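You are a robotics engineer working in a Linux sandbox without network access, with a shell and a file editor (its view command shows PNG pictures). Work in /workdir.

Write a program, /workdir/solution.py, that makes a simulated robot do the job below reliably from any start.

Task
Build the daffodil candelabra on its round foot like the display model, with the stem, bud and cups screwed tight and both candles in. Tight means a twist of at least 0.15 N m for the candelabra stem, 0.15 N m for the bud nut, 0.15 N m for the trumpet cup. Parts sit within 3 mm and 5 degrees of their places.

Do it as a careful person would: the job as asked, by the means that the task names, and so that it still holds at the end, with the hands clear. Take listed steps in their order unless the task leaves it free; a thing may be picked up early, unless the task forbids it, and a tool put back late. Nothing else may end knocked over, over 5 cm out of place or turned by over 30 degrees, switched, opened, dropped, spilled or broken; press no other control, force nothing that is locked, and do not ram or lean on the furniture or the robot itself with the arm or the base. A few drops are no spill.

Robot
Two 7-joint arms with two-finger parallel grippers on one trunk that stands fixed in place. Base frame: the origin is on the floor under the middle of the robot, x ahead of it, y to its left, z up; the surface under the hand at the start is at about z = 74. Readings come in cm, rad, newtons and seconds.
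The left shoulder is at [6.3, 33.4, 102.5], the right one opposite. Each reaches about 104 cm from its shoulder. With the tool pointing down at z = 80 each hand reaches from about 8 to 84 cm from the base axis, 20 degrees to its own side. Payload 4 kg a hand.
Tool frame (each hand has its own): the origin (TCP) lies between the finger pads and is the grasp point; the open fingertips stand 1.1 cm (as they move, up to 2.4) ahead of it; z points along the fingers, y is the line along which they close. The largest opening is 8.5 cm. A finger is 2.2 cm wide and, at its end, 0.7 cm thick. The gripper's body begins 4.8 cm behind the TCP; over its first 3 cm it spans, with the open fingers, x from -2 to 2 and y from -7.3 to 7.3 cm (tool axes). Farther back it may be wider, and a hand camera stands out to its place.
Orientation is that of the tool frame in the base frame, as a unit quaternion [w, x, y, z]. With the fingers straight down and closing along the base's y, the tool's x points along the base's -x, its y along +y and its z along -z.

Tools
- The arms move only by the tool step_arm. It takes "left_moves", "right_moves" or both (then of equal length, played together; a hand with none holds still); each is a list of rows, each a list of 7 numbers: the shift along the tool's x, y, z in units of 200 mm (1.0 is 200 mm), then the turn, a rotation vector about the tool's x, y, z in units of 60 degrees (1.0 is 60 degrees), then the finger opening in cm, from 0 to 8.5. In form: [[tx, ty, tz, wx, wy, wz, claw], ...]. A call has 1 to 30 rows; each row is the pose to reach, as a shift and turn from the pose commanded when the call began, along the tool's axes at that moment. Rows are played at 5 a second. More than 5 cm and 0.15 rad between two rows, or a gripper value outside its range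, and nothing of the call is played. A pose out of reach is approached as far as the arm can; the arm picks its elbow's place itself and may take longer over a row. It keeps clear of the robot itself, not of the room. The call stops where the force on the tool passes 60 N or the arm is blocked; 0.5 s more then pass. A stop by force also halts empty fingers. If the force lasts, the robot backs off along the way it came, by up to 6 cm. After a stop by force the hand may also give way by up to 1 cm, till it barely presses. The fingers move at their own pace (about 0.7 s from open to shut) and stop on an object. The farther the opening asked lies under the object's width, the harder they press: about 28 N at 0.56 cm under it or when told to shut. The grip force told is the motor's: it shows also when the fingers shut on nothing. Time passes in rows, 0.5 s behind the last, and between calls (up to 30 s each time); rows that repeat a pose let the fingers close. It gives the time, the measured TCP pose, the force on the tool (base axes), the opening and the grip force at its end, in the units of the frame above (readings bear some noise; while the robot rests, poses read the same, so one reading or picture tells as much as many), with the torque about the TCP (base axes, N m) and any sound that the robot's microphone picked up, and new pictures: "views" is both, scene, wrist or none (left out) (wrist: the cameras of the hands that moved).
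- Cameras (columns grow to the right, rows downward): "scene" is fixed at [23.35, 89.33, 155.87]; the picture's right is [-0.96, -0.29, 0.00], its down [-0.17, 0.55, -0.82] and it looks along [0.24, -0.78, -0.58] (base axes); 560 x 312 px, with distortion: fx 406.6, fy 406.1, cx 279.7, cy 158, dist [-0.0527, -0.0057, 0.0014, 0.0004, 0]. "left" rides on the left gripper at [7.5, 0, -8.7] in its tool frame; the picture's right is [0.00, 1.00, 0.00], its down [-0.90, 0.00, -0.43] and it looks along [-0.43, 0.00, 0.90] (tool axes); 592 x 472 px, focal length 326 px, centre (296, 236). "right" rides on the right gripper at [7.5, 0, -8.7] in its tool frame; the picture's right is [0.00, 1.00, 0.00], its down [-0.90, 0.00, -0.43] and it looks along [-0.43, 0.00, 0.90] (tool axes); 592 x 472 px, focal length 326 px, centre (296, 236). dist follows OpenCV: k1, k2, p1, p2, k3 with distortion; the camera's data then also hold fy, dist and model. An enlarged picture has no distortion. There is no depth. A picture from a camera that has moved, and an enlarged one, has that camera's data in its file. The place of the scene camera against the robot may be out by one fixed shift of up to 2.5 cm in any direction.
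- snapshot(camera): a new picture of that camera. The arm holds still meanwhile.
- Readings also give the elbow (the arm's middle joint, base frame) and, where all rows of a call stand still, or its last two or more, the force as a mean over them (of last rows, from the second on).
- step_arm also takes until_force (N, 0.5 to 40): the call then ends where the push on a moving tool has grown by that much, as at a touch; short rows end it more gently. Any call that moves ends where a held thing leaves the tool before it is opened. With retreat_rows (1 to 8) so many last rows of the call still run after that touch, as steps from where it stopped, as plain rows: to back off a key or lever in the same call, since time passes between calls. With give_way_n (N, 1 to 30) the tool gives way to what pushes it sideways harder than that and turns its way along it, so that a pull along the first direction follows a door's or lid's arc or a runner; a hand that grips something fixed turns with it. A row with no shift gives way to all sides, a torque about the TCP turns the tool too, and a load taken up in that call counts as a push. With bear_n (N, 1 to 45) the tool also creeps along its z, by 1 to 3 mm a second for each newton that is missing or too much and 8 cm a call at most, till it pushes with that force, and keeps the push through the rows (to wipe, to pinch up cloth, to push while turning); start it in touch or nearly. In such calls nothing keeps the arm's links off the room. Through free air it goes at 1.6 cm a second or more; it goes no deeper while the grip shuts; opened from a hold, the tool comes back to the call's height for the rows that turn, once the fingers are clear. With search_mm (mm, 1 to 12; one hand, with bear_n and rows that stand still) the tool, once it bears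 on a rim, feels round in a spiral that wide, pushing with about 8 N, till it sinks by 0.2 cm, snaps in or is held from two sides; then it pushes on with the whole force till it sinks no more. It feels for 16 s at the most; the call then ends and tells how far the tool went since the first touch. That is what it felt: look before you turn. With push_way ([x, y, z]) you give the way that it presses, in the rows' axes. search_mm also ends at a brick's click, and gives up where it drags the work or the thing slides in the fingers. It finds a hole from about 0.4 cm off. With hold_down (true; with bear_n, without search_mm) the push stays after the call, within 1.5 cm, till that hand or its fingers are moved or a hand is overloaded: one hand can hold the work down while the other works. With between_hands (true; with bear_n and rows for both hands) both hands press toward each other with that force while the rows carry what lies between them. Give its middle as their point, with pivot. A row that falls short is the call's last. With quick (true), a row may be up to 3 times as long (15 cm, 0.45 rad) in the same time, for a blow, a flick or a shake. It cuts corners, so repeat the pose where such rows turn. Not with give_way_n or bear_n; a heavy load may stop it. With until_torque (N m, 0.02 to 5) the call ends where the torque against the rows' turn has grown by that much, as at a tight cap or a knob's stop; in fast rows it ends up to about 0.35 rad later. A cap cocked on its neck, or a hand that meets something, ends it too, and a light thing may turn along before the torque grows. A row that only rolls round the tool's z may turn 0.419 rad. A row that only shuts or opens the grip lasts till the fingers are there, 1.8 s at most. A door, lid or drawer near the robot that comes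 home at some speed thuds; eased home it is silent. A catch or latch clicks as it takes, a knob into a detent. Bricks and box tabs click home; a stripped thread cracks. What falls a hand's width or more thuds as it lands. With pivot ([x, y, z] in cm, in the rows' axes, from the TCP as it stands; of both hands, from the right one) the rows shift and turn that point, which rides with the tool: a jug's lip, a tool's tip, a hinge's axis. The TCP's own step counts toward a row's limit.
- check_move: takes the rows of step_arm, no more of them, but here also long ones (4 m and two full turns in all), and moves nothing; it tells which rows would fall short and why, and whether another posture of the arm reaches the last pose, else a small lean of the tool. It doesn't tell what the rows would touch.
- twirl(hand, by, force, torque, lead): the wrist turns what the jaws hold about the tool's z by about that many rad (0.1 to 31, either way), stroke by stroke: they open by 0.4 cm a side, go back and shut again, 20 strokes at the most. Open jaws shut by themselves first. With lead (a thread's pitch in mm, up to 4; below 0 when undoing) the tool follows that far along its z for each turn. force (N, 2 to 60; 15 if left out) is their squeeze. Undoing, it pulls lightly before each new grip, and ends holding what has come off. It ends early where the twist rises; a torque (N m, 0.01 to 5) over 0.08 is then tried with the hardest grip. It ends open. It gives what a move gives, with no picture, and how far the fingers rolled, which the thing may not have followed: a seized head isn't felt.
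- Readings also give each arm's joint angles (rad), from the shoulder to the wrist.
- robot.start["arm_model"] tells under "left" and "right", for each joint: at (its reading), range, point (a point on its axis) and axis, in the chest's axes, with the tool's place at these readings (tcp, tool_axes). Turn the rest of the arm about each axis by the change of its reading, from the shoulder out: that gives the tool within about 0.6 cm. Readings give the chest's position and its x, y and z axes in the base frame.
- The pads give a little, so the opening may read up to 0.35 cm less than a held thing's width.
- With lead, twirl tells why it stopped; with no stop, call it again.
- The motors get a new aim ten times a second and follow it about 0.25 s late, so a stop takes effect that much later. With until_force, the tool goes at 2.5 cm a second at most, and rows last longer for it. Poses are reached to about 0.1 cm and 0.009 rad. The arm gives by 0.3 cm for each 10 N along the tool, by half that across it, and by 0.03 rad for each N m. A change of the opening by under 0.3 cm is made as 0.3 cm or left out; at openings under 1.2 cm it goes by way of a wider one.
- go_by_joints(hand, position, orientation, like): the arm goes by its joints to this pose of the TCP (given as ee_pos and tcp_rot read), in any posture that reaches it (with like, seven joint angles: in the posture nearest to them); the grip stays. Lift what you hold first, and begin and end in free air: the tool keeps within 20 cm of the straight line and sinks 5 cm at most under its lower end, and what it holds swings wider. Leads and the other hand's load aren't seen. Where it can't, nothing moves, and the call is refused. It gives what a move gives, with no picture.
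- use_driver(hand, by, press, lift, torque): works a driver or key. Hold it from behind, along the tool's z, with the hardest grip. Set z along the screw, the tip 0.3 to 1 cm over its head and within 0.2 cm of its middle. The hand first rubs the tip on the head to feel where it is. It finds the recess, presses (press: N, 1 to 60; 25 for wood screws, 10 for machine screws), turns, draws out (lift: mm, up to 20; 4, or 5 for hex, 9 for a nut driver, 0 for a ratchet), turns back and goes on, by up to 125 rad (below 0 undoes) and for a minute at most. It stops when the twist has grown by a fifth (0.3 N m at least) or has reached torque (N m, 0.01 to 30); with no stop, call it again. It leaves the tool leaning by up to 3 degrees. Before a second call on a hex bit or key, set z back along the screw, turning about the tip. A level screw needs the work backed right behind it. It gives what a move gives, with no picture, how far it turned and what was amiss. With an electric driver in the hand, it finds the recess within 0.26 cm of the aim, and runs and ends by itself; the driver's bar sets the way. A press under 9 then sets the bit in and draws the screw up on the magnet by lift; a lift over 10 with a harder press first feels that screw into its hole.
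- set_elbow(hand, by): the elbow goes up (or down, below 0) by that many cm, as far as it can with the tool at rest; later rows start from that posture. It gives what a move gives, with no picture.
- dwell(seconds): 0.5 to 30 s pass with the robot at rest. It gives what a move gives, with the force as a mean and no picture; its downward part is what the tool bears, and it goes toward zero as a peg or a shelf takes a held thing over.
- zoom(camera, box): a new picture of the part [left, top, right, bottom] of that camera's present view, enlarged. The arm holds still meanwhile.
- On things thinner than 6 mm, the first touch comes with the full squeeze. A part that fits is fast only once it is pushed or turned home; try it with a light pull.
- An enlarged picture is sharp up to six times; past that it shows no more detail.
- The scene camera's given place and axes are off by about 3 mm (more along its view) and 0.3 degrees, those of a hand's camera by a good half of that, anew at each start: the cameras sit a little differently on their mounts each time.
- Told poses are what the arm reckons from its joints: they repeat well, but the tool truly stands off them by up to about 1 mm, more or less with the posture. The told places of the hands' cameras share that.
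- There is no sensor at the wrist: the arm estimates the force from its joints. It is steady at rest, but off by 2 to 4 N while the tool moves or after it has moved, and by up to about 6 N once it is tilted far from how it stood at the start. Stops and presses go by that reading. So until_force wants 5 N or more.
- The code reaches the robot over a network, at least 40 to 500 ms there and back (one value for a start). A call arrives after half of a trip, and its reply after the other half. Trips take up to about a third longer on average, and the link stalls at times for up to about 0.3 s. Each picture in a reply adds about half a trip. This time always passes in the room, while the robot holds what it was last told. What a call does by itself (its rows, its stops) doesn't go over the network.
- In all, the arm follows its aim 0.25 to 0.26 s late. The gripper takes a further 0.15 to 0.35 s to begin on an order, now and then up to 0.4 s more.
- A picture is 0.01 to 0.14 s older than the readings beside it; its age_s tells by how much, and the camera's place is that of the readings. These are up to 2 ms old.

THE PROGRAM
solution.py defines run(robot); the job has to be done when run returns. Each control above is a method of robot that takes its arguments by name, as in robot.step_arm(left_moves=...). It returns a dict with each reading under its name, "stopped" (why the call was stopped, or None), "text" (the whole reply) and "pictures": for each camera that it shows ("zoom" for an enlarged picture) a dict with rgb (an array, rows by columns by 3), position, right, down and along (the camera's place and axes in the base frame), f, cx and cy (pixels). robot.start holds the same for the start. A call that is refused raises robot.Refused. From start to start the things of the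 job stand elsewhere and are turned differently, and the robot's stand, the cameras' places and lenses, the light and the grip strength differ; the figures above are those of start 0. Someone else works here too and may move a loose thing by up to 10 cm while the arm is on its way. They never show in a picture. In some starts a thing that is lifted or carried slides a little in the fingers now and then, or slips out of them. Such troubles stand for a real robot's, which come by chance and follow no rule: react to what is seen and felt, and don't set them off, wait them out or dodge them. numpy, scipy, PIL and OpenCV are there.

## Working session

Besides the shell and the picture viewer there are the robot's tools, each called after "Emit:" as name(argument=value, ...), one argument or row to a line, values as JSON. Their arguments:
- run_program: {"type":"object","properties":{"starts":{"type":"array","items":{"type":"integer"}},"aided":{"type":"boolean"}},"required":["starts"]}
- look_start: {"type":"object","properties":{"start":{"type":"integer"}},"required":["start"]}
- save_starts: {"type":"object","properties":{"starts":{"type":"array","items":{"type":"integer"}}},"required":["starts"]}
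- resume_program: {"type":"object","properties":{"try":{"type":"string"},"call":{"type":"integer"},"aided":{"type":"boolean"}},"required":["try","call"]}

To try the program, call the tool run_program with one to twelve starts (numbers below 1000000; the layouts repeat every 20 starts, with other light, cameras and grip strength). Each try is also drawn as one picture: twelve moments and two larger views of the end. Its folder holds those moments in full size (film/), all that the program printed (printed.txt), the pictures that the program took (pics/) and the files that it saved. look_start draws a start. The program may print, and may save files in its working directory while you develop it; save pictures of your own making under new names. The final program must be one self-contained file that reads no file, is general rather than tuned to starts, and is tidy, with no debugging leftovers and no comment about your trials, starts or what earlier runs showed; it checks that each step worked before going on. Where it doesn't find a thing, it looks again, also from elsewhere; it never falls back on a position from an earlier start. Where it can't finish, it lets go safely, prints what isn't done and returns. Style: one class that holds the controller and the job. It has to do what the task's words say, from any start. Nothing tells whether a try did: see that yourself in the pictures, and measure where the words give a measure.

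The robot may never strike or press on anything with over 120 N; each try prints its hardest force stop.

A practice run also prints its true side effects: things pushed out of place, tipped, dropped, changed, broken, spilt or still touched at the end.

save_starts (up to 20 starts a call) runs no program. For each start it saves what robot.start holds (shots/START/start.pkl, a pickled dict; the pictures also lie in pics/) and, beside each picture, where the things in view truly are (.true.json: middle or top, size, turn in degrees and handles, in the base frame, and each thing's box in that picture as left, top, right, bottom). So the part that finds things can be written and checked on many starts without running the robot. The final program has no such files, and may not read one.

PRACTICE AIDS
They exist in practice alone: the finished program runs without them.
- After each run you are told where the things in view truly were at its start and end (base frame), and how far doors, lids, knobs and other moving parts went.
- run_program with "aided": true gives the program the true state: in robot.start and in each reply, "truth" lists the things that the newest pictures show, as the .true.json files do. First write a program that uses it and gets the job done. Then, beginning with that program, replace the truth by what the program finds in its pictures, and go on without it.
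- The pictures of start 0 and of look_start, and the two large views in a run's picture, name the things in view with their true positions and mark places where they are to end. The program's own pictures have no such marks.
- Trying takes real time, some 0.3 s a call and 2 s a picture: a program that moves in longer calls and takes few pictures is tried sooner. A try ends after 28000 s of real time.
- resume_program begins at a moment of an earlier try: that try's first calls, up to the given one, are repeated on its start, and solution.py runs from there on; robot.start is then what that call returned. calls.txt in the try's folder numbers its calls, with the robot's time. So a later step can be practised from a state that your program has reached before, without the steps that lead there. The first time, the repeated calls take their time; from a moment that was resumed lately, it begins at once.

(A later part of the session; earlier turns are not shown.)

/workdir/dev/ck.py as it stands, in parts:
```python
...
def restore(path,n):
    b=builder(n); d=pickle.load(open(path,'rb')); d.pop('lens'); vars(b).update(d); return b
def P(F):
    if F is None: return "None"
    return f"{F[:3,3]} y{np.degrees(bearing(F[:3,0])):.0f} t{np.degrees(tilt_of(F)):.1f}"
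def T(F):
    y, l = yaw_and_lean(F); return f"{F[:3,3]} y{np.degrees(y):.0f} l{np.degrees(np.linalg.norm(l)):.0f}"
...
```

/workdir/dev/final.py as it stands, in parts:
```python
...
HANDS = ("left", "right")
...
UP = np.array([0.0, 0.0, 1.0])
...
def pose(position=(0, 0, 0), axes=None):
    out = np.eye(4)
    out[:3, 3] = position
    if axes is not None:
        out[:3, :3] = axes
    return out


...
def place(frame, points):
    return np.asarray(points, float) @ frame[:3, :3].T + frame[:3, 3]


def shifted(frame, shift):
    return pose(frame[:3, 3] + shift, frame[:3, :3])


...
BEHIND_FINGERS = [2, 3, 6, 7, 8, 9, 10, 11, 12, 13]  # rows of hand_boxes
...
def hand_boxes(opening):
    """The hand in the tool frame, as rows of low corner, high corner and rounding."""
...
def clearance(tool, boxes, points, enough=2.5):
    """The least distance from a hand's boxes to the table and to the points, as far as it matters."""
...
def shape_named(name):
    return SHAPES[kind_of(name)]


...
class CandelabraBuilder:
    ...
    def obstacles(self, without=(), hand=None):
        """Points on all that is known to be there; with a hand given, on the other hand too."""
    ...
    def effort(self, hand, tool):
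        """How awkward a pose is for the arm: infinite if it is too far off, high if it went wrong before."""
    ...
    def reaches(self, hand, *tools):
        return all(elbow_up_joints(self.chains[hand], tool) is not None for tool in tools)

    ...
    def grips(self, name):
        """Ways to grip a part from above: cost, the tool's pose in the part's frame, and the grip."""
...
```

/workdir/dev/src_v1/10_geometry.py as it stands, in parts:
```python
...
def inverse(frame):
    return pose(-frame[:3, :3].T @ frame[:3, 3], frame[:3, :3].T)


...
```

```bash
cd /workdir && cat src/30_vision.py; cat dev/vis.py | head -40
```

```text
# ---------------------------------------------------------------- matching shapes to pictures

def view_of(rgb, f, centre, frame, cover=(), tint=(0.08, -0.12)):
    """A picture with its camera, made ready for matching. cover: meshes with poses that hide things in it."""
    lab = cv2.cvtColor(rgb.astype(np.float32) / 255, cv2.COLOR_RGB2Lab) * np.float32([1, 1.4, 1.4])
    lab = cv2.GaussianBlur(lab, (0, 0), 1.0)
    grain = np.median(np.linalg.norm(lab[:, 2:] - lab[:, :-2], axis=2))
    logs = np.log(cv2.GaussianBlur(rgb.astype(np.float32), (0, 0), 0.8) + 6)
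    return SimpleNamespace(rgb=rgb, lab=lab, grain=grain + 0.4, chroma=logs[..., ::2] - logs[..., 1:2],
                           tint=np.array(tint), f=f, centre=np.array(centre) - 0.5, frame=frame, cover=list(cover))


def project(view, points):
    local = (points - view.frame[:3, 3]) @ view.frame[:3, :3]
    return view.centre + view.f * local[..., :2] / np.maximum(local[..., 2:], 1.0)


def in_picture(view, pixels, margin=3):
    return np.all((pixels > margin) & (pixels < np.array(view.rgb.shape[1::-1]) - 1 - margin), axis=-1)


def hidden(view, points, mesh, frame):
    """Which of the points a mesh hides from the camera."""
    eye = place(inverse(frame), view.frame[:3, 3])
    height = np.sum((eye - mesh.faces.mean(1)) * mesh.normals, 1)
    front = height > 0
    corners, pixels = project(view, place(frame, mesh.faces[front])), project(view, points)
    low, high = corners.min(1), corners.max(1)
    point, face = np.nonzero((pixels[:, None, 0] >= low[:, 0]) & (pixels[:, None, 0] <= high[:, 0])
                             & (pixels[:, None, 1] >= low[:, 1]) & (pixels[:, None, 1] <= high[:, 1]))
    spokes = corners[face] - pixels[point, None]
    onward = np.roll(spokes, -1, 1)
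    inside = np.all(spokes[..., 0] * onward[..., 1] - spokes[..., 1] * onward[..., 0] <= 1e-6, axis=1)
    rays = eye - place(inverse(frame), points[point])
    reach = height[front][face] / np.maximum(np.sum(rays * mesh.normals[front][face], 1), 1e-9)
    before = (1 - reach) * np.linalg.norm(rays, axis=1) > 0.15
    return np.isin(np.arange(len(points)), point[inside & before])


def outline(view, mesh, frame, count=None):
    """Points on the edges that a shape shows to a camera, and the edges' normals in the picture."""
    eye = place(inverse(frame), view.frame[:3, 3])
    facing = np.einsum("ijk,ik->ij", mesh.sides, eye - mesh.edges.mean(1)) > 0
    edges = place(frame, mesh.edges[(facing[:, 0] != facing[:, 1]) | (mesh.sharp & facing[:, 0])])
    runs = np.diff(project(view, edges), axis=1)[:, 0]
    lengths = np.minimum(np.linalg.norm(runs, axis=1), 1500)
    ends = np.cumsum(lengths)
    spacing = ends[-1] / count if count else 5.0
    marks = np.arange(spacing / 2, ends[-1], spacing)
    edge = np.searchsorted(ends, marks)
    shares = ((ends[edge] - marks) / lengths[edge])[:, None]
    points = edges[edge, 0] * shares + edges[edge, 1] * (1 - shares)
    seen = ~hidden(view, points, mesh, frame)
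    return points[seen], unit(runs[edge[seen], ::-1] * (1, -1))


def uncovered(view, points, cover):
    seen = in_picture(view, project(view, points))
    rays = unit(points - view.frame[:3, 3])
    for mesh, frame in [*cover, *view.cover]:
        toward = place(frame, mesh.centre) - view.frame[:3, 3]
        doubtful = seen & (toward @ toward - (rays @ toward) ** 2 < mesh.radius ** 2)
        if doubtful.any():
            seen[doubtful] = ~hidden(view, points[doubtful], mesh, frame)
    return seen


def edge_strength(view, slope):
    return (slope ** 2 / (slope ** 2 + (2.5 * view.grain) ** 2)) ** 1.5


def edges_across(view, pixels, normals, reach):
    """Where and how strongly the picture has edges along each normal."""
    steps = np.arange(-reach - 2, reach + 3, dtype=float)
    along = normals[:, ::-1] * (1, -1)
    strips = 0
    for aside in (-2, 0, 2):
        spots = ((pixels + aside * along)[:, None] + steps[:, None] * normals[:, None]).astype(np.float32)
        strips = strips + cv2.remap(view.lab, spots, None, cv2.INTER_LINEAR, borderMode=cv2.BORDER_REPLICATE) / 3
    slope = np.linalg.norm(strips[:, 2:] - strips[:, :-2], axis=2)
    left, mid, right = slope[:, :-2], slope[:, 1:-1], slope[:, 2:]
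    offsets = steps[2:-2] + np.clip((right - left) / np.maximum(2 * (2 * mid - left - right), 1e-6), -0.5, 0.5)
    return offsets, np.where((mid >= left) & (mid > right), edge_strength(view, mid), 0)


def fit(views, mesh, frame, spread, pivot=(0, 0, 0), cover=(), near=None, reach=0.3, axes=None):
    """Move a shape till its edges lie on those in the pictures. Gives its pose and the share of edges found.

    spread is how far the pose may be out: shifts of the pivot along, and turns about, the axes.
    With near, only edges that near to the pivot count."""
    axes = np.eye(3) if axes is None else axes
    origin, change, first = place(frame, pivot), np.zeros(6), frame
    firmness = np.diag(1 / np.maximum(spread, 1e-5) ** 2)
    scales = [view.f / np.linalg.norm(origin - view.frame[:3, 3]) for view in views]
    support = 0.0
    for width in (reach, reach / 2, reach / 4, 0.0):
        span = int(max(width * max(scales), 4))
        found = []
        for view in views:
            if not in_picture(view, project(view, place(frame, mesh.centre)), -view.f * mesh.radius / 15):
                continue
            points, normals = outline(view, mesh, frame)
            seen = uncovered(view, points, cover)
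            if near:
                seen &= np.linalg.norm(points - place(frame, pivot), axis=1) < near
            points, normals = points[seen], normals[seen]
            if len(points) < 8:
                continue
            pixels = project(view, points)
            motions = [np.broadcast_to(axis, points.shape) for axis in axes.T]
            motions += [np.cross(axis, points - place(frame, pivot)) for axis in axes.T]
            slopes = np.stack([np.sum((project(view, points + 1e-3 * motion) - pixels) * normals, 1) * 1e3
                               for motion in motions], 1)
            found.append((slopes, *edges_across(view, pixels, normals, span)))
        if not found:
            return frame, 0.0
        slopes, offsets, strength = (np.vstack(items) for items in zip(*found))
        step = np.zeros(6)
        for blur in np.geomspace(max(span / 2.5, 1.2), max(span / 6, 1.0), 8):
            misses = offsets - (slopes @ step)[:, None]
            votes = strength * np.exp(-0.5 * (misses / blur) ** 2)
            weights = votes / (votes.sum(1, keepdims=True) + 0.25) / (12 * blur ** 2)
            step += np.linalg.solve((slopes.T * weights.sum(1)) @ slopes + firmness,
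                                    slopes.T @ np.sum(weights * misses, 1) - firmness @ (change + step))
        change += step
        rotation = turn(axes @ change[3:]) @ first[:3, :3]
        frame = pose(origin + axes @ change[:3] - rotation @ pivot, rotation)
        tolerance = max(1.2, 0.03 * max(scales))
        support = np.mean(np.max(strength * np.exp(-0.5 * (misses / tolerance) ** 2), axis=1))
    return frame, float(support)


# ---------------------------------------------------------------- searching for shapes

def clues(view, colour, blur, cover):
    """Four maps: edges (two, by their doubled angle), where the colour is, and what is in sight."""
    across, down = (cv2.Sobel(view.lab, -1, dx, 1 - dx, ksize=1) for dx in (1, 0))
    field = np.sum((across + 1j * down) ** 2, axis=2)
    slope, way = np.sqrt(np.abs(field)), np.exp(0.5j * np.angle(field))
    grid, step = np.dstack(np.indices(slope.shape, np.float32)[::-1]), np.dstack([way.real, way.imag])
    ridge = np.all([slope >= cv2.remap(slope, grid + sign * step, None, cv2.INTER_LINEAR) for sign in (1, -1)], 0)
    field = way ** 2 * ridge * edge_strength(view, slope)
    edges = cv2.GaussianBlur(np.dstack([field.real, field.imag]), (0, 0), blur) * blur * 2.5
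    edges /= np.maximum(np.linalg.norm(edges, axis=2, keepdims=True), 1)
    coloured = np.all((view.chroma > view.tint + colour[0]) & (view.chroma < view.tint + colour[1]), axis=2)
    sight = np.ones(slope.shape, np.uint8)
    for mesh, frame in [*cover, *view.cover]:
        for face in project(view, place(frame, mesh.faces)):
            cv2.fillConvexPoly(sight, face.astype(np.int32), 0)
    return (np.dstack([edges, coloured, sight]) * sight[..., None]).astype(np.float32)


def read_off(view, maps, points, shifts):
    """The maps' values at the points, for each shift of them."""
    axes = view.frame[:3, :3]
    x, y, z = (np.add.outer(np.float32(shifts @ axis), np.float32((points - view.frame[:3, 3]) @ axis))
               for axis in axes.T)
    scale = np.float32(view.f) / np.maximum(z, 1)
    column, row = np.float32(view.centre)
    return cv2.remap(maps, x * scale + column, y * scale + row, cv2.INTER_NEAREST)


def rests_of(shape, step):
    """For each way to rest: the height of the middle over the ground, and the axes at each yaw."""
    rests = []
    for tilt, lift in shape.rests:
        axes = turn([np.radians(tilt), 0, 0])
        period = shape.period if tilt % 180 == 0 else 2 * np.pi
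        yaws = np.linspace(-period / 2, period / 2, int(period * shape.size / (1.6 * step)) + 1, endpoint=False)
        rests.append((lift - np.min((shape.cloud - shape.middle) @ axes[2]), [turn(yaw * UP) @ axes for yaw in yaws]))
    return rests


def all_attitudes(shape, step):
    """Axes for every way in which a shape can be turned."""
    spacing = max(2.2 * step / shape.size, 0.2)
    count = int(4 * np.pi / spacing ** 2)
    rolls = np.linspace(0, shape.period, int(shape.period / spacing) + 1, endpoint=False)
    return [turn(2.4 * k * UP) @ turn([np.arccos(1 - (2 * k + 1) / count), 0, 0]) @ turn(roll * UP)
            for k in range(count) for roll in rolls]


def grid_of(low, high, step):
    ticks = [np.arange(a, b + 1e-6, step) for a, b in zip(low, high)]
    return np.stack(np.meshgrid(*ticks), -1).reshape(-1, 3)


def search(views, shape, spots, rests, step, cover=()):
    """Try a shape at each of the spots in each way to rest. Gives scores with poses, the best first."""
    body = shape.cloud[np.linspace(0, len(shape.cloud) - 1, 25).astype(int)] - shape.middle
    distances = [np.percentile(np.linalg.norm(spots - view.frame[:3, 3], axis=1), 20) for view in views]
    maps = [clues(view, shape.colour, max(0.5 * step * view.f / distance, 1.2), cover)
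            for view, distance in zip(views, distances)]
    tiles = np.floor((spots[:, :2] - spots[:, :2].min(0)) / (0.4 * min(distances))) @ (1000, 1)
    found = []
    for (height, turns), tile in product(rests, np.unique(tiles)):
        middles = spots[tiles == tile] + height * UP
        hints = np.array([read_off(view, picture, body @ turns[0].T, middles)[..., 2].mean(1)
                          for view, picture in zip(views, maps)])
        middles = middles[hints.max(0) > 0.1]
        if not len(middles):
            continue
        centre = middles.mean(0)
        for axes in turns:
            sums = np.zeros((len(middles), 4))
            for view, picture, hint in zip(views, maps, hints.max(1)):
                if hint > 0.03:
                    points, normals = outline(view, shape.mesh, pose(centre - axes @ shape.middle, axes), 70)
                    doubled = (normals @ (1, 1j)) ** 2
                    values = read_off(view, picture, np.vstack([points - centre, body @ axes.T]), middles)
                    weights = np.zeros((len(points) + len(body), 4, 4), np.float32)
                    weights[:len(points), :2, 0] = np.c_[doubled.real, doubled.imag] / len(points)
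                    weights[:len(points), 3, 1] = 1 / len(points)
                    weights[len(points):, 2:, 2:] = np.eye(2) / len(body)
                    sums += values.reshape(len(middles), -1) @ weights.reshape(-1, 4)
            edges, rim_seen, coloured, body_seen = sums.T
            scores = edges / (rim_seen + 0.2) + 0.3 * coloured / (body_seen + 0.2)
            for _ in range(2):
                best = np.argmax(scores)
                found.append((scores[best], pose(middles[best] - axes @ shape.middle, axes)))
                scores[np.linalg.norm(middles - middles[best], axis=1) < 2.5] = -1
    return sorted(found, key=lambda item: -item[0])


def distinct(found, shape, count):
    """The best of the poses that a search gave, without those that are much the same."""
    kept, length = [], min(shape.size, 8) if shape.period > 1.5 else 0
    for score, frame in found[:400]:
        marks = place(frame, shape.middle + [(0, 0, 0), (0, 0, 3), (length, 0, 0)])
        if score > 0.6 * found[0][0] and all(np.linalg.norm(marks - other) > 0.9 for _, _, other in kept):
            kept.append((score, frame, marks))
    return [(score, frame) for score, frame, _ in kept[:count]]
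import sys,glob,os,pickle,time; sys.path.insert(0,'/workdir/dev')
import numpy as np, cv2, pk
np.set_printoptions(precision=3,suppress=True,linewidth=160)
for f in sorted(glob.glob('/workdir/src/*.py'))[:3]: exec(open(f).read())
exec(''.join(open(f).read() for f in sorted(glob.glob('/workdir/src/*.py'))[3:]))
def V(p,mount=None):
    d=pk.load(p); v=view_of(d.rgb,d.f,d.centre,d.tool@(CAMERA if mount is None else mount),[(hand_mesh(d.opening),d.tool)]); v.d=d; return v
def draw(v,items,scale=2,cover=()):
    im=cv2.resize(v.rgb,None,fx=scale,fy=scale,interpolation=cv2.INTER_CUBIC)
    for mesh,frame in items:
        p,n=outline(v,mesh,frame); p=p[uncovered(v,p,cover)]
        for u in (project(v,p)+.5)*scale-.5: cv2.circle(im,(int(round(u[0]*4)),int(round(u[1]*4))),4,(0,0,255),-1,cv2.LINE_AA,2)
    return im
def show(ims,cols=2,w=None,names=None): pk.montage(ims,names or ['']*len(ims),'/workdir/view/m.png',cols,w or ims[0].shape[1])
NAMES={'candelabra foot':'foot','leaf collar':'collar','candelabra stem':'stem','candelabra arm':'arm','bud nut':'bud','petal ring':'petals','trumpet cup':'cup','lilac candle':'candle'}
_m={}; C0=shifted(CAMERA,(0,0,.13))
def mounts(run):
    if run not in _m:
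        fs=sorted(glob.glob(run+'/*finger.pkl')); out={}
        for k in(0,2):
            vs=[V(f) for f in fs[k:k+2]]
            for v in vs: v.cover=[]; v.frame=C0
            F,s=fit(vs,mesh_of(pad_skins()),pose(),[.3,.3,.3,.003,.003,.003],reach=.5)
            out[vs[0].d.hand]=inverse(F)@C0
        _m[run]=out
    return _m[run]
def VM(p):
    d=pk.load(p); return V(p,mounts(os.path.dirname(p))[d.hand])
HC={'foot':2.35,'collar':2.1,'stem':5.4,'arm':0.85,'bud':2.1,'petals':.4,'cup':1.9,'candle':5}
def pairs(tag,kind,runs='00[78]*'):
    out=[]
    for r in sorted(glob.glob('/workdir/runs/'+runs)):
        fs=sorted(glob.glob(f'{r}/v*_{tag}_{kind}.pkl')); fs=[f for f in fs if pk.load(f).aim is not None]
        for a,b in zip(fs,fs[1:]):
            if int(os.path.basename(b)[1:4])-int(os.path.basename(a)[1:4])==1: out.append((a,b))
    return out
def surveyviews(r):
    vs=[VM(f) for f in sorted(glob.glob(r+'/*survey.pkl'))]
    for v in vs:
        g=grid_of((34,-40,74),(66,45,74),1.); p=project(v,g); p=p[uncovered(v,g,[])].astype(int); v.tint=np.median(v.chroma[p[:,1],p[:,0]],0)
```

View /workdir/runs/027_start142/film.png

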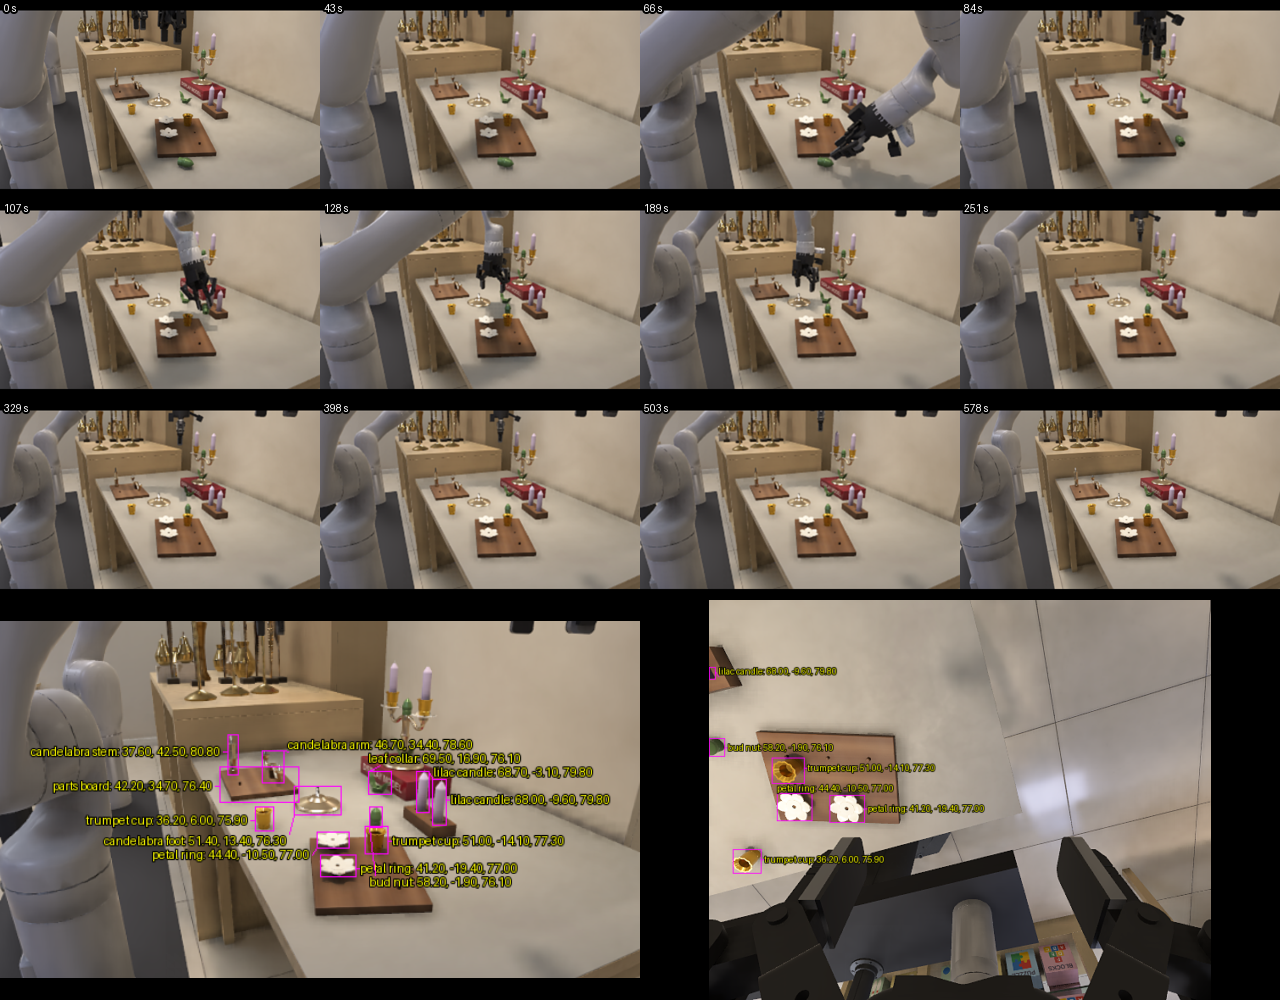

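```bash
cd /workdir && cat > /tmp/d1.py <<'EOF'
exec(open('/workdir/dev/ck.py').read())
b=restore('/workdir/runs/027_start142/ck0136.pkl',2)
name='collar'
b.poses[name][2,3]=74
print(P(b.poses['riser']),P(b.poses[name]))
print(place(inverse(b.poses['riser']),b.poses[name][:3,3]))
frame,points=b.poses[name],b.obstacles([name])
own=place(frame,shape_named(name).cloud)
rows=[]
for cost,in_part,grip in b.grips(name):
    tool=frame@in_part
    for play in (1.8,1.0):
        boxes=hand_boxes(grip.width+play)
        gap=min(clearance(tool@pose((0,0,-back)),boxes,points)+.1*back for back in (0,2,4.5))
        if gap>.5: break
    gap2=min(clearance(shifted(tool,l*UP),hand_boxes(grip.width),points) for l in (0,3.5))
    rows.append((min(gap,gap2),clearance(tool,boxes[BEHIND_FINGERS],own),cost,T(tool),[round(b.effort(h,tool),1) for h in HANDS],[b.reaches(h,tool) for h in HANDS]))
for r in sorted(rows,key=lambda r:-r[0])[:25]: print(r)
EOF
OMP_NUM_THREADS=1 python /tmp/d1.py
```

```text
[79.298 20.836 73.931] y87 t0.0 [69.478 17.05  74.   ] y91 t0.8
[-4.25   9.629  0.074]
(0.2420960979937803, -0.5453252792358398, np.float64(31.848319583139236), '[68.402 18.177 76.526] y133 l54', [0.1, inf], [True, False])
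(0.1283542960882187, -0.5597639083862305, np.float64(30.927807906601306), '[68.614 17.944 76.773] y133 l44', [0.1, inf], [True, False])
(0.1283542960882187, -0.5597639083862305, np.float64(30.927807906601306), '[68.614 17.944 76.773] y-47 l44', [0.8, inf], [True, False])
(0.0524878047640982, -0.6388341188430786, np.float64(6.7278079066013055), '[68.782 17.766 76.523] y133 l44', [0.1, inf], [True, False])
(0.0524878047640982, -0.6388341188430786, np.float64(6.727807906601306), '[68.782 17.766 76.523] y-47 l44', [0.8, inf], [True, False])
(0.03826408684946614, -0.6712443828582764, np.float64(7.648319583139238), '[68.597 17.969 76.322] y133 l54', [0.1, inf], [True, False])
(0.01791858673095703, -0.6712443828582764, np.float64(7.701568754300706), '[68.623 16.039 76.294] y-131 l56', [0.2, np.float64(0.7)], [True, False])
(0.01791858673095703, -0.5453252792358398, np.float64(31.901568754300705), '[68.435 15.821 76.492] y-131 l56', [0.2, np.float64(0.7)], [True, False])
(-0.05999135971069336, -0.23644137382507324, np.float64(30.072441934979196), '[68.853 17.684 76.961] y133 l34', [0.1, inf], [True, False])
(-0.05999135971069336, -0.23644137382507324, np.float64(30.072441934979196), '[68.853 17.684 76.961] y-47 l34', [0.9, inf], [True, False])
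(-0.12358474731445312, -0.6294708251953125, np.float64(30.520646413579293), '[68.667 18.375 76.529] y121 l54', [0.2, inf], [True, False])
(-0.15962195233878163, -0.6611659526824951, np.float64(6.327807906601306), '[68.782 17.769 76.311] y133 l44', [0.1, inf], [True, False])
(-0.15962195233878163, -0.6611659526824951, np.float64(6.327807906601307), '[68.782 17.769 76.311] y-47 l44', [0.8, inf], [True, False])
(-0.17055175200586348, -0.7226457595825195, np.float64(7.301568754300707), '[68.648 16.07  76.086] y-131 l56', [0.2, np.float64(0.7)], [True, False])
(-0.1710217143730972, -0.7226457595825195, np.float64(7.248319583139239), '[68.622 17.945 76.113] y133 l54', [0.1, inf], [True, False])
(-0.19079363346099854, -0.6611659526824951, np.float64(6.373816982975202), '[68.803 16.245 76.289] y49 l46', [0.3, np.float64(2.4)], [True, False])
(-0.19079363346099854, -0.6611659526824951, np.float64(6.373816982975202), '[68.803 16.245 76.289] y-131 l46', [0.2, np.float64(0.7)], [True, False])
(-0.21252596378326416, -0.6388341188430786, np.float64(6.773816982975202), '[68.803 16.242 76.501] y49 l46', [0.3, np.float64(2.4)], [True, False])
(-0.21252596378326416, -0.6388341188430786, np.float64(6.773816982975202), '[68.803 16.242 76.501] y-131 l46', [0.2, np.float64(0.7)], [True, False])
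(-0.21252596378326416, -0.5597639083862305, np.float64(30.9738169829752), '[68.64  16.052 76.745] y49 l46', [0.3, np.float64(2.4)], [True, False])
(-0.21252596378326416, -0.5597639083862305, np.float64(30.9738169829752), '[68.64  16.052 76.745] y-131 l46', [0.2, np.float64(0.7)], [True, False])
(-0.2229682207107544, -0.49732494354248047, np.float64(5.472441934979195), '[68.964 17.57  76.464] y133 l34', [0.1, inf], [True, False])
(-0.2229682207107544, -0.49732494354248047, np.float64(5.472441934979196), '[68.964 17.57  76.464] y-47 l34', [0.9, inf], [True, False])
(-0.24008655548095703, -0.3473249673843384, np.float64(5.872441934979195), '[68.989 17.54  76.672] y133 l34', [0.1, inf], [True, False])
(-0.24008655548095703, -0.3473249673843384, np.float64(5.872441934979196), '[68.989 17.54  76.672] y-47 l34', [0.9, inf], [True, False])
```

```bash
cd /workdir && grep -l twirl runs/*/solution.py dev/*.py | head; grep -h -i twirl runs/00[2-6]*/printed.txt runs/00[2-6]*/log.txt 2>/dev/null | cut -c1-300 | head -20; python dev/tight.py runs/027_* runs/022_* | cut -c1-220
```

```text
runs/004_start3/solution.py
runs/007_start1/solution.py
runs/007_start11/solution.py
runs/007_start2/solution.py
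runs/007_start3/solution.py
runs/007_start7/solution.py
runs/007_start9/solution.py
runs/008_start1/solution.py
runs/008_start11/solution.py
runs/008_start2/solution.py
twirl t 94.5 p [45.15, 2.29, 86.83] F [0.3, -1.3, -0.9] T [0.27, -0.11, 0.17] w 3.4 g 0.0 j7 1.435 
twirl t 163.6 p [45.04, 2.35, 86.98] F [1.3, -2.1, -1.2] T [0.3, 0.17, 0.0] w 3.4 g 0.0 j7 1.717 
twirl t 226.4 p [45.06, 2.39, 86.98] F [0.4, -1.9, -1.1] T [0.29, -0.04, 0.1] w 3.44 g 0.1 j7 1.248 
twirl t 295.0 p [44.88, 2.4, 87.09] F [1.1, -1.2, -1.5] T [0.12, 0.19, -0.02] w 3.4 g 0.0 j7 1.162 
twirl t 355.2 p [44.66, 2.25, 87.27] F [-1.0, -1.3, -0.7] T [0.28, -0.24, 0.14] w 3.32 g 0.0 j7 2.93 
 tart135 stem: past  14/ 16 foot 0.3,  0 arm   0 | bud: past  20/ 19 foot 0.3,  0 arm  -1 | cup 1: past  19/ 19 foot 0.2,  0 arm   0 | cup 2: past  18/ 18 foot 0.2, -1 arm  -2
 tart140 stem: past  12/ 15 foot 0.2,  0 arm   0 | bud: past  18/ 19 foot 0.4,  0 arm  -3 | cup 1: past  27/ 27 foot 0.2, -1 arm  -1 | cup 2: past  18/ 18 foot 0.1,  0 arm  -2
 tart141 stem: past  12/ 13 foot 0.4, -3 arm   0 | bud: past  16/ 16 foot 0.3, -1 arm  -2 | cup 1: past  22/ 22 foot 0.3,  0 arm   1 | cup 2: past  20/ 20 foot 0.2,  0 arm  -1
 tart142 
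 tart143 stem: past  16/ 17 foot 0.2,  0 arm   0 | bud: past  20/ 20 foot 0.1,  0 arm   0 | cup 1: past  23/ 23 foot 0.2,  0 arm  -2 | cup 2: past  22/ 21 foot 0.1,  0 arm  -1
 tart144 stem: past  13/ 14 foot 0.2,  0 arm   0 | bud: past  18/ 18 foot 0.1, -1 arm  -1 | cup 1: past  20/ 20 foot 0.2, -1 arm   0 | cup 2: past  18/ 18 foot 0.1,  0 arm  -1
 tart145 stem: past  10/ 13 foot 0.4,  0 arm   0 | bud: past  15/ 15 foot 0.3, -1 arm  -4 | cup 1: past  20/ 20 foot 0.2,  0 arm   1 | cup 2: past  21/ 22 foot 0.2, -1 arm  -4
 tart146 stem: past  11/ 15 foot 0.2,  1 arm   0 | bud: past  19/ 18 foot 0.2,  0 arm  -3 | cup 1: past  21/ 22 foot 0.1,  1 arm   0 | cup 2: past  23/ 24 foot 0.2,  1 arm  -2
 tart147 stem: past  12/ 16 foot 0.3, -1 arm   0 | bud: past  18/ 17 foot 0.3, -1 arm  -3 | cup 1: past  20/ 19 foot 0.3, -1 arm  -2 | cup 2: past  19/ 19 foot 0.2,  0 arm   0
 tart151 stem: past  17/ 17 foot 0.2, -1 arm   0 | bud: past  21/ 21 foot 0.2,  0 arm  -1 | cup 1: past  16/ 16 foot 0.1,  0 arm  -1 | cup 2: past  20/ 20 foot 0.1,  0 arm  -1
 tart157 stem: past  16/ 17 foot 0.3,  0 arm   0 | bud: past  22/ 22 foot 0.2,  0 arm  -2 | cup 1: past  11/ 11 foot 0.2,  0 arm   1 | cup 2: past  19/ 19 foot 0.1, -1 arm  -1
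 tart158 stem: past   9/ 13 foot 0.3,  0 arm   0 | bud: past  12/ 12 foot 0.4,  1 arm  -4 | cup 1: past  19/ 19 foot 0.2,  0 arm  -2 | cup 2: past  19/ 19 foot 0.3,  0 arm   1
 tart107 stem: past  10/ 13 foot 0.2, -1 arm   0 | bud: past  14/ 14 foot 0.1,  0 arm  -1 | cup 1: past  20/ 19 foot 0.2,  1 arm  -1 | cup 2: past  21/ 21 foot 0.2, -1 arm  -1
 tart110 stem: past  12/ 14 foot 0.3,  1 arm   0 | bud: past  18/ 17 foot 0.2,  0 arm  -2 | cup 1: past  16/ 16 foot 0.1,  0 arm  -1 | cup 2: past  23/ 23 foot 0.2, -1 arm  -2
 tart112 stem: past  14/ 18 foot 0.2,  1 arm   0 | bud: past  21/ 20 foot 0.2,  0 arm  -4 | cup 1: past  22/ 21 foot 0.2,  0 arm   0 | cup 2: past  23/ 23 foot 0.1,  0 arm  -1
 tart114 stem: past  12/ 16 foot 0.1,  0 arm   0 | bud: past  21/ 21 foot 0.2,  0 arm  -3 | cup 1: past  23/ 23 foot 0.1,  0 arm  -1 | cup 2: past  22/ 22 foot 0.2,  0 arm  -1
 tart115 stem: past  14/ 16 foot 0.2,  0 arm   0 | bud: past  22/ 22 foot 0.2, -1 arm  -2 | cup 1: past  22/ 22 foot 0.2,  0 arm   0 | cup 2: past  19/ 19 foot 0.1,  0 arm  -1
 tart116 stem: past  10/ 13 foot 0.2, -1 arm   0 | bud: past  16/ 15 foot 0.3, -1 arm  -4 | cup 1: past  22/ 22 foot 0.1, -1 arm   1 | cup 2: past  22/ 22 foot 0.3,  0 arm  -2
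 tart118 stem: past  12/ 14 foot 0.2,  0 arm   0 | bud: past  17/ 17 foot 0.3,  0 arm  -3 | cup 1: past  20/ 21 foot 0.1,  0 arm  -2 | cup 2: past  22/ 22 foot 0.1,  0 arm   0
 tart119 stem: past   9/ 12 foot 0.3,  0 arm   0 | bud: past  13/ 13 foot 0.3,  0 arm  -4 | cup 1: past  22/ 21 foot 0.3,  0 arm   1 | cup 2: past  18/ 18 foot 0.3,  0 arm  -1
 tart128 stem: past   8/ 13 foot 0.1,  0 arm   0 | bud: past  14/ 13 foot 0.2,  0 arm  -3 | cup 1: past  16/ 15 foot 0.3, -1 arm   0 | cup 2: past  20/ 20 foot 0.3,  0 arm  -1
 tart129 stem: past  14/ 15 foot 0.2, -1 arm   0 | bud: past  20/ 19 foot 0.2, -1 arm  -2 | cup 1: past  22/ 22 foot 0.1,  0 arm   0
 tart133 stem: past  11/ 13 foot 0.1,  0 arm   0 | bud: past  16/ 15 foot 0.0, -1 arm  -3 | cup 1: past  18/ 17 foot 0.1,  1 arm   2 | cup 2: past  18/ 18 foot 0.0,  0 arm  -2
 tart149 stem: past  14/ 16 foot 0.2, -1 arm   0 | bud: past  19/ 18 foot 0.2,  0 arm  -1 | cup 1: past  19/ 19 foot 0.1,  0 arm   0 | cup 2: past  17/ 17 foot 0.2,  0 arm  -2
```

```bash
cd /workdir && grep -E "stroke ->|screw|=====" runs/027_start158/log.txt | grep -v "gentle False" | cut -c1-150 | head -80
```

```text
  76.5 #26 persist =========== stand_up bud
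 147.8 #67 persist =========== stand_up cup 1
 155.6 #73 persist =========== stand_up cup 2
 168.5 #81 persist =========== make_room foot
 179.9 #89 persist =========== install collar
 264.9 #124 persist =========== install stem
 314.7 #159  screw stem v40
 467.4 #247   stroke -> 70 twist 0.10 gentle True holder [45.88 13.05 76.97] F[-1.8, -2.3, 25.6] w6.19 cpu0.0
 479.2 #251   stroke -> 70 twist 0.13 gentle True holder [45.88 13.06 76.97] F[-2.1, -2.1, 25.5] w6.19 cpu0.0
 490.3 #256   stroke -> 36 twist 0.20 gentle True holder [45.88 13.07 76.97] F[-1.9, -2.0, 25.5] w6.19 cpu0.0
 508.6 #263  screw -> True turned 1199 cpu1.3
 515.7 #270 persist =========== install arm
 569.0 #305 persist =========== install bud
 624.1 #344  screw bud v66
 817.8 #430   stroke -> 87 twist 0.15 gentle True holder [46.   13.28 76.96] F[-0.4, -3.5, 26.7] w6.16 cpu0.0
 825.6 #436   stroke -> 8 twist 0.14 gentle True holder [46.   13.29 76.96] F[-0.7, -3.1, 26.2] w6.16 cpu0.0
 833.1 #441   stroke -> 15 twist 0.18 gentle True holder [46.   13.29 76.96] F[0.0, -2.7, 26.2] w6.16 cpu0.0
 841.2 #447   stroke -> 11 twist 0.20 gentle True holder [46.   13.3  76.97] F[-0.4, -2.8, 26.0] w6.16 cpu0.0
 849.4 #453   stroke -> 8 twist 0.17 gentle True holder [46.01 13.31 76.98] F[0.2, -2.5, 26.1] w6.16 cpu0.0
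 857.8 #459   stroke -> 14 twist 0.19 gentle True holder [46.01 13.32 76.97] F[-0.4, -2.7, 26.1] w6.16 cpu0.0
 864.9 #464   stroke -> 11 twist 0.11 gentle True holder [46.01 13.32 76.97] F[0.1, -1.4, 25.1] w6.16 cpu0.0
 872.2 #469   stroke -> 15 twist 0.11 gentle True holder [46.01 13.32 76.97] F[-0.6, -1.8, 25.1] w6.16 cpu0.0
 890.9 #476  screw -> True turned 2272 cpu1.5
 897.7 #485 persist =========== install petals 1
 954.6 #524 persist =========== install cup 1
1013.5 #563  screw cup 1 v98
1139.0 #617   stroke -> 97 twist 0.10 gentle True holder [45.88 13.84 76.89] F[-0.2, -0.1, 24.5] w6.71 cpu0.0
1148.2 #622   stroke -> 36 twist 0.31 gentle True holder [45.88 13.85 76.89] F[-0.3, 0.2, 24.3] w6.71 cpu0.0
1156.2 #628   stroke -> 5 twist 0.26 gentle True holder [45.88 13.86 76.88] F[0.1, 0.4, 24.5] w6.71 cpu0.0
1174.9 #636  screw -> True turned 1161 cpu1.2
1182.3 #645 persist =========== install petals 2
1245.7 #684 persist =========== install cup 2
1323.5 #726  screw cup 2 v130
1456.5 #784   stroke -> 97 twist 0.06 gentle True holder [46.13 13.68 76.99] F[0.2, -3.3, 25.8] w6.19 cpu0.0
1464.9 #790   stroke -> 12 twist 0.23 gentle True holder [46.13 13.7  76.99] F[0.1, -3.0, 25.7] w6.16 cpu0.0
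1473.2 #795   stroke -> 21 twist 0.23 gentle True holder [46.13 13.71 77.  ] F[0.2, -2.8, 25.6] w6.16 cpu0.0
1482.7 #801   stroke -> 21 twist 0.33 gentle True holder [46.13 13.72 77.  ] F[0.4, -1.8, 25.2] w6.16 cpu0.0
1500.2 #808  screw -> True turned 1175 cpu1.6
1507.4 #817 persist =========== install candle 1
1575.4 #856 persist =========== install candle 2
1658.4 #896 persist =========== install candle 1
```

```bash
cd /workdir && grep -h -i -B1 -A4 "twirl" runs/004_start3/printed.txt | cut -c1-400 | head -60; grep -n "twirl" runs/008_start1/solution.py runs/007_start1/solution.py runs/004_start3/solution.py | cut -c1-220; grep -h -i "twirl" runs/008_start*/log.txt runs/008_start*/printed.txt 2>/dev/null | cut -c1-330 | head -30
```

```text
   TRUE candelabra stem [45.0, 2.3, 83.6] -88.0 0 [78.2, 89.0]
twirl t 94.5 p [45.15, 2.29, 86.83] F [0.3, -1.3, -0.9] T [0.27, -0.11, 0.17] w 3.4 g 0.0 j7 1.435 
   >> fingers rolled: 12.008 | strokes: 5
   TRUE candelabra foot [45.1, 2.3, 76.3] -6.0 0 [74.0, 78.7]
   TRUE leaf collar [33.1, 12.2, 76.1] -73.0 0 [74.0, 78.2]
   TRUE candelabra stem [45.1, 2.3, 83.3] -55.0 0 [77.9, 88.7]
twirl t 163.6 p [45.04, 2.35, 86.98] F [1.3, -2.1, -1.2] T [0.3, 0.17, 0.0] w 3.4 g 0.0 j7 1.717 
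   >> fingers rolled: 9.704 | strokes: 7
   TRUE candelabra foot [44.9, 2.3, 76.3] 122.0 0 [74.0, 78.7]
   TRUE leaf collar [33.1, 12.2, 76.1] -73.0 0 [74.0, 78.2]
   TRUE candelabra stem [44.9, 2.3, 83.2] 39.0 0 [77.8, 88.6]
twirl t 226.4 p [45.06, 2.39, 86.98] F [0.4, -1.9, -1.1] T [0.29, -0.04, 0.1] w 3.44 g 0.1 j7 1.248 
   >> fingers rolled: 12.008 | strokes: 5
   TRUE candelabra foot [45.0, 2.3, 76.3] 167.0 0 [74.0, 78.7]
   TRUE leaf collar [33.1, 12.2, 76.1] -73.0 0 [74.0, 78.2]
   TRUE candelabra stem [45.0, 2.3, 83.2] 85.0 0 [77.8, 88.6]
twirl t 295.0 p [44.88, 2.4, 87.09] F [1.1, -1.2, -1.5] T [0.12, 0.19, -0.02] w 3.4 g 0.0 j7 1.162 
   >> fingers rolled: 6.161 | strokes: 8
   TRUE candelabra foot [44.9, 2.4, 76.3] 90.0 0 [74.0, 78.7]
   TRUE leaf collar [33.1, 12.2, 76.1] -73.0 0 [74.0, 78.2]
   TRUE candelabra stem [44.9, 2.4, 83.2] 8.0 0 [77.8, 88.6]
twirl t 355.2 p [44.66, 2.25, 87.27] F [-1.0, -1.3, -0.7] T [0.28, -0.24, 0.14] w 3.32 g 0.0 j7 2.93 
   >> fingers rolled: 8.395 | strokes: 8
   TRUE candelabra foot [44.8, 2.1, 76.3] -101.0 0 [74.0, 78.7]
   TRUE leaf collar [33.1, 12.2, 76.1] -73.0 0 [74.0, 78.2]
   TRUE candelabra stem [44.8, 2.1, 83.2] 176.0 0 [77.8, 88.6]
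runs/008_start1/solution.py:726:        self.settle(hand,first,1); self.st(hand,'twirl start')
runs/007_start1/solution.py:721:        self.settle(hand,first); self.st(hand,'twirl start')
runs/007_start1/solution.py:739:        self.call('twirl',hand=hand,by=.8,torque=.3,lead=1.0); self.st(hand,'twirl'); self.log(self.state['text'].split('chest axes')[-1][60:400].split('truth')[0]); self.claw[hand]=openin
runs/004_start3/solution.py:92:        c.call('twirl',hand=h,by=12,force=15,torque=0.25,lead=1.0); c.st(h,'twirl'); c.extra()
[125.2] twirl start r p [47.82, 5.91, 87.27] F [-1.5, 1.1, 1.6] Tz 0.05 w 3.89 g 0.0 q3 -0.525 q7 0.599 
[441.6] twirl start r p [47.38, 5.74, 91.7] F [-0.4, 1.1, 1.9] Tz 0.06 w 4.16 g 0.1 q3 -1.391 q7 0.75 
[714.3] twirl start r p [39.41, 5.88, 93.26] F [-0.5, 0.4, 2.3] Tz 0.01 w 4.37 g 0.1 q3 -1.62 q7 0.576 
[849.4] twirl start r p [55.29, 4.92, 93.2] F [-0.6, 0.9, 2.5] Tz 0.12 w 4.28 g 0.0 q3 -1.171 q7 0.955 
[97.0] twirl start l p [34.67, 6.78, 87.32] F [0.3, 0.2, -0.5] Tz -0.08 w 3.25 g 0.1 q3 0.853 q7 -0.522 
[273.1] twirl start l p [34.44, 6.73, 91.71] F [-1.5, 0.9, -0.5] Tz -0.03 w 4.17 g 0.1 q3 0.328 q7 -1.236 
[544.7] twirl start r p [37.14, -0.58, 93.15] F [0.7, 2.5, -1.1] Tz 0.23 w 4.27 g 0.1 q3 -1.447 q7 0.581 
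[96.2] twirl start l p [51.39, 13.4, 87.25] F [1.8, -1.5, 0.4] Tz -0.05 w 3.19 g 0.0 q3 -0.309 q7 -0.003 
[280.4] twirl start r p [51.75, 13.46, 91.62] F [0.6, 0.2, 0.2] Tz 0.04 w 4.23 g 0.0 q3 -0.688 q7 1.161 
[116.3] twirl start l p [44.97, -1.57, 87.38] F [0.6, 1.5, 1.5] Tz 0.08 w 3.93 g 0.1 q3 0.159 q7 -0.248 
[393.3] twirl start r p [45.16, -1.52, 91.79] F [0.4, -0.8, 0.2] Tz 0.05 w 4.24 g 0.0 q3 -0.627 q7 1.068 
[642.7] twirl start r p [53.0, -3.21, 93.23] F [0.3, 0.0, -0.4] Tz 0.14 w 4.29 g 0.0 q3 -1.484 q7 0.705 
[796.1] twirl start r p [37.79, 0.58, 93.22] F [1.6, -1.5, 1.5] Tz -0.01 w 5.04 g 0.2 q3 -1.55 q7 0.529 
```

```bash
cd /workdir && awk '$1>=810 && $1<=875' runs/027_start158/log.txt | cut -c1-230 | head -50; grep -h "pick ->" runs/027_start158/log.txt | head -3
```

```text
 812.6 #427    step left {'until_torque': 0.2} [43.74 15.9  91.23] y150 l0 F [1.7, 0.6, 0.3] tz -0.29 w 2.6 stopped in row 26 (left hand): the torque grew by the amount asked; the commanded pose is now the measured one  
 817.8 #430   stroke -> 87 twist 0.15 gentle True holder [46.   13.28 76.96] F[-0.4, -3.5, 26.7] w6.16 cpu0.0
 821.7 #433    step left {'until_torque': 0.2} [43.52 15.5  91.21] y-130 l0 F [1.4, 1.7, 0.0] tz -0.37 w 2.6 stopped in row 3 (left hand): the torque grew by the amount asked; the commanded pose is now the measured one  
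 825.6 #436   stroke -> 8 twist 0.14 gentle True holder [46.   13.29 76.96] F[-0.7, -3.1, 26.2] w6.16 cpu0.0
 829.4 #438    step left {'until_torque': 0.2} [43.49 15.52 91.25] y-137 l1 F [1.1, 2.4, 0.5] tz -0.22 w 2.6 stopped in row 4 (left hand): the torque grew by the amount asked; the commanded pose is now the measured one  
 833.1 #441   stroke -> 15 twist 0.18 gentle True holder [46.   13.29 76.96] F[0.0, -2.7, 26.2] w6.16 cpu0.0
 837.3 #444    step left {'until_torque': 0.2} [43.5  15.54 91.2 ] y-131 l0 F [-0.1, -0.4, 0.2] tz -0.21 w 2.6 stopped in row 3 (left hand): the torque grew by the amount asked; the commanded pose is now the measured one  
 841.2 #447   stroke -> 11 twist 0.20 gentle True holder [46.   13.3  76.97] F[-0.4, -2.8, 26.0] w6.16 cpu0.0
 845.2 #450    step left {'until_torque': 0.2} [43.47 15.45 91.19] y-128 l0 F [-0.8, 1.0, 0.1] tz -0.29 w 2.6 stopped in row 3 (left hand): the torque grew by the amount asked; the commanded pose is now the measured one  
 849.4 #453   stroke -> 8 twist 0.17 gentle True holder [46.01 13.31 76.98] F[0.2, -2.5, 26.1] w6.16 cpu0.0
 853.6 #456    step left {'until_torque': 0.2} [43.46 15.54 91.23] y-132 l0 F [0.6, 1.6, 0.5] tz -0.28 w 2.6 stopped in row 3 (left hand): the torque grew by the amount asked; the commanded pose is now the measured one  
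 857.8 #459   stroke -> 14 twist 0.19 gentle True holder [46.01 13.32 76.97] F[-0.4, -2.7, 26.1] w6.16 cpu0.0
 860.6 #461    step left {'until_torque': 0.2} [43.48 15.5  91.2 ] y-128 l0 F [1.9, 1.6, 1.1] tz -0.32 w 2.6 stopped in row 3 (left hand): the torque grew by the amount asked; the commanded pose is now the measured one  
 864.9 #464   stroke -> 11 twist 0.11 gentle True holder [46.01 13.32 76.97] F[0.1, -1.4, 25.1] w6.16 cpu0.0
 867.9 #466    step left {'until_torque': 0.2} [43.46 15.51 91.23] y-132 l0 F [0.9, 1.3, 1.1] tz -0.25 w 2.6 stopped in row 3 (left hand): the torque grew by the amount asked; the commanded pose is now the measured one  
 872.2 #469   stroke -> 15 twist 0.11 gentle True holder [46.01 13.32 76.97] F[-0.6, -1.8, 25.1] w6.16 cpu0.0
 113.0 #46  pick -> w 2.6 grip 19.7 cpu0.2
 232.8 #101  pick -> w 2.99 grip 19.3 cpu0.1
 284.5 #136  pick -> w 2.24 grip 19.5 cpu0.1
```

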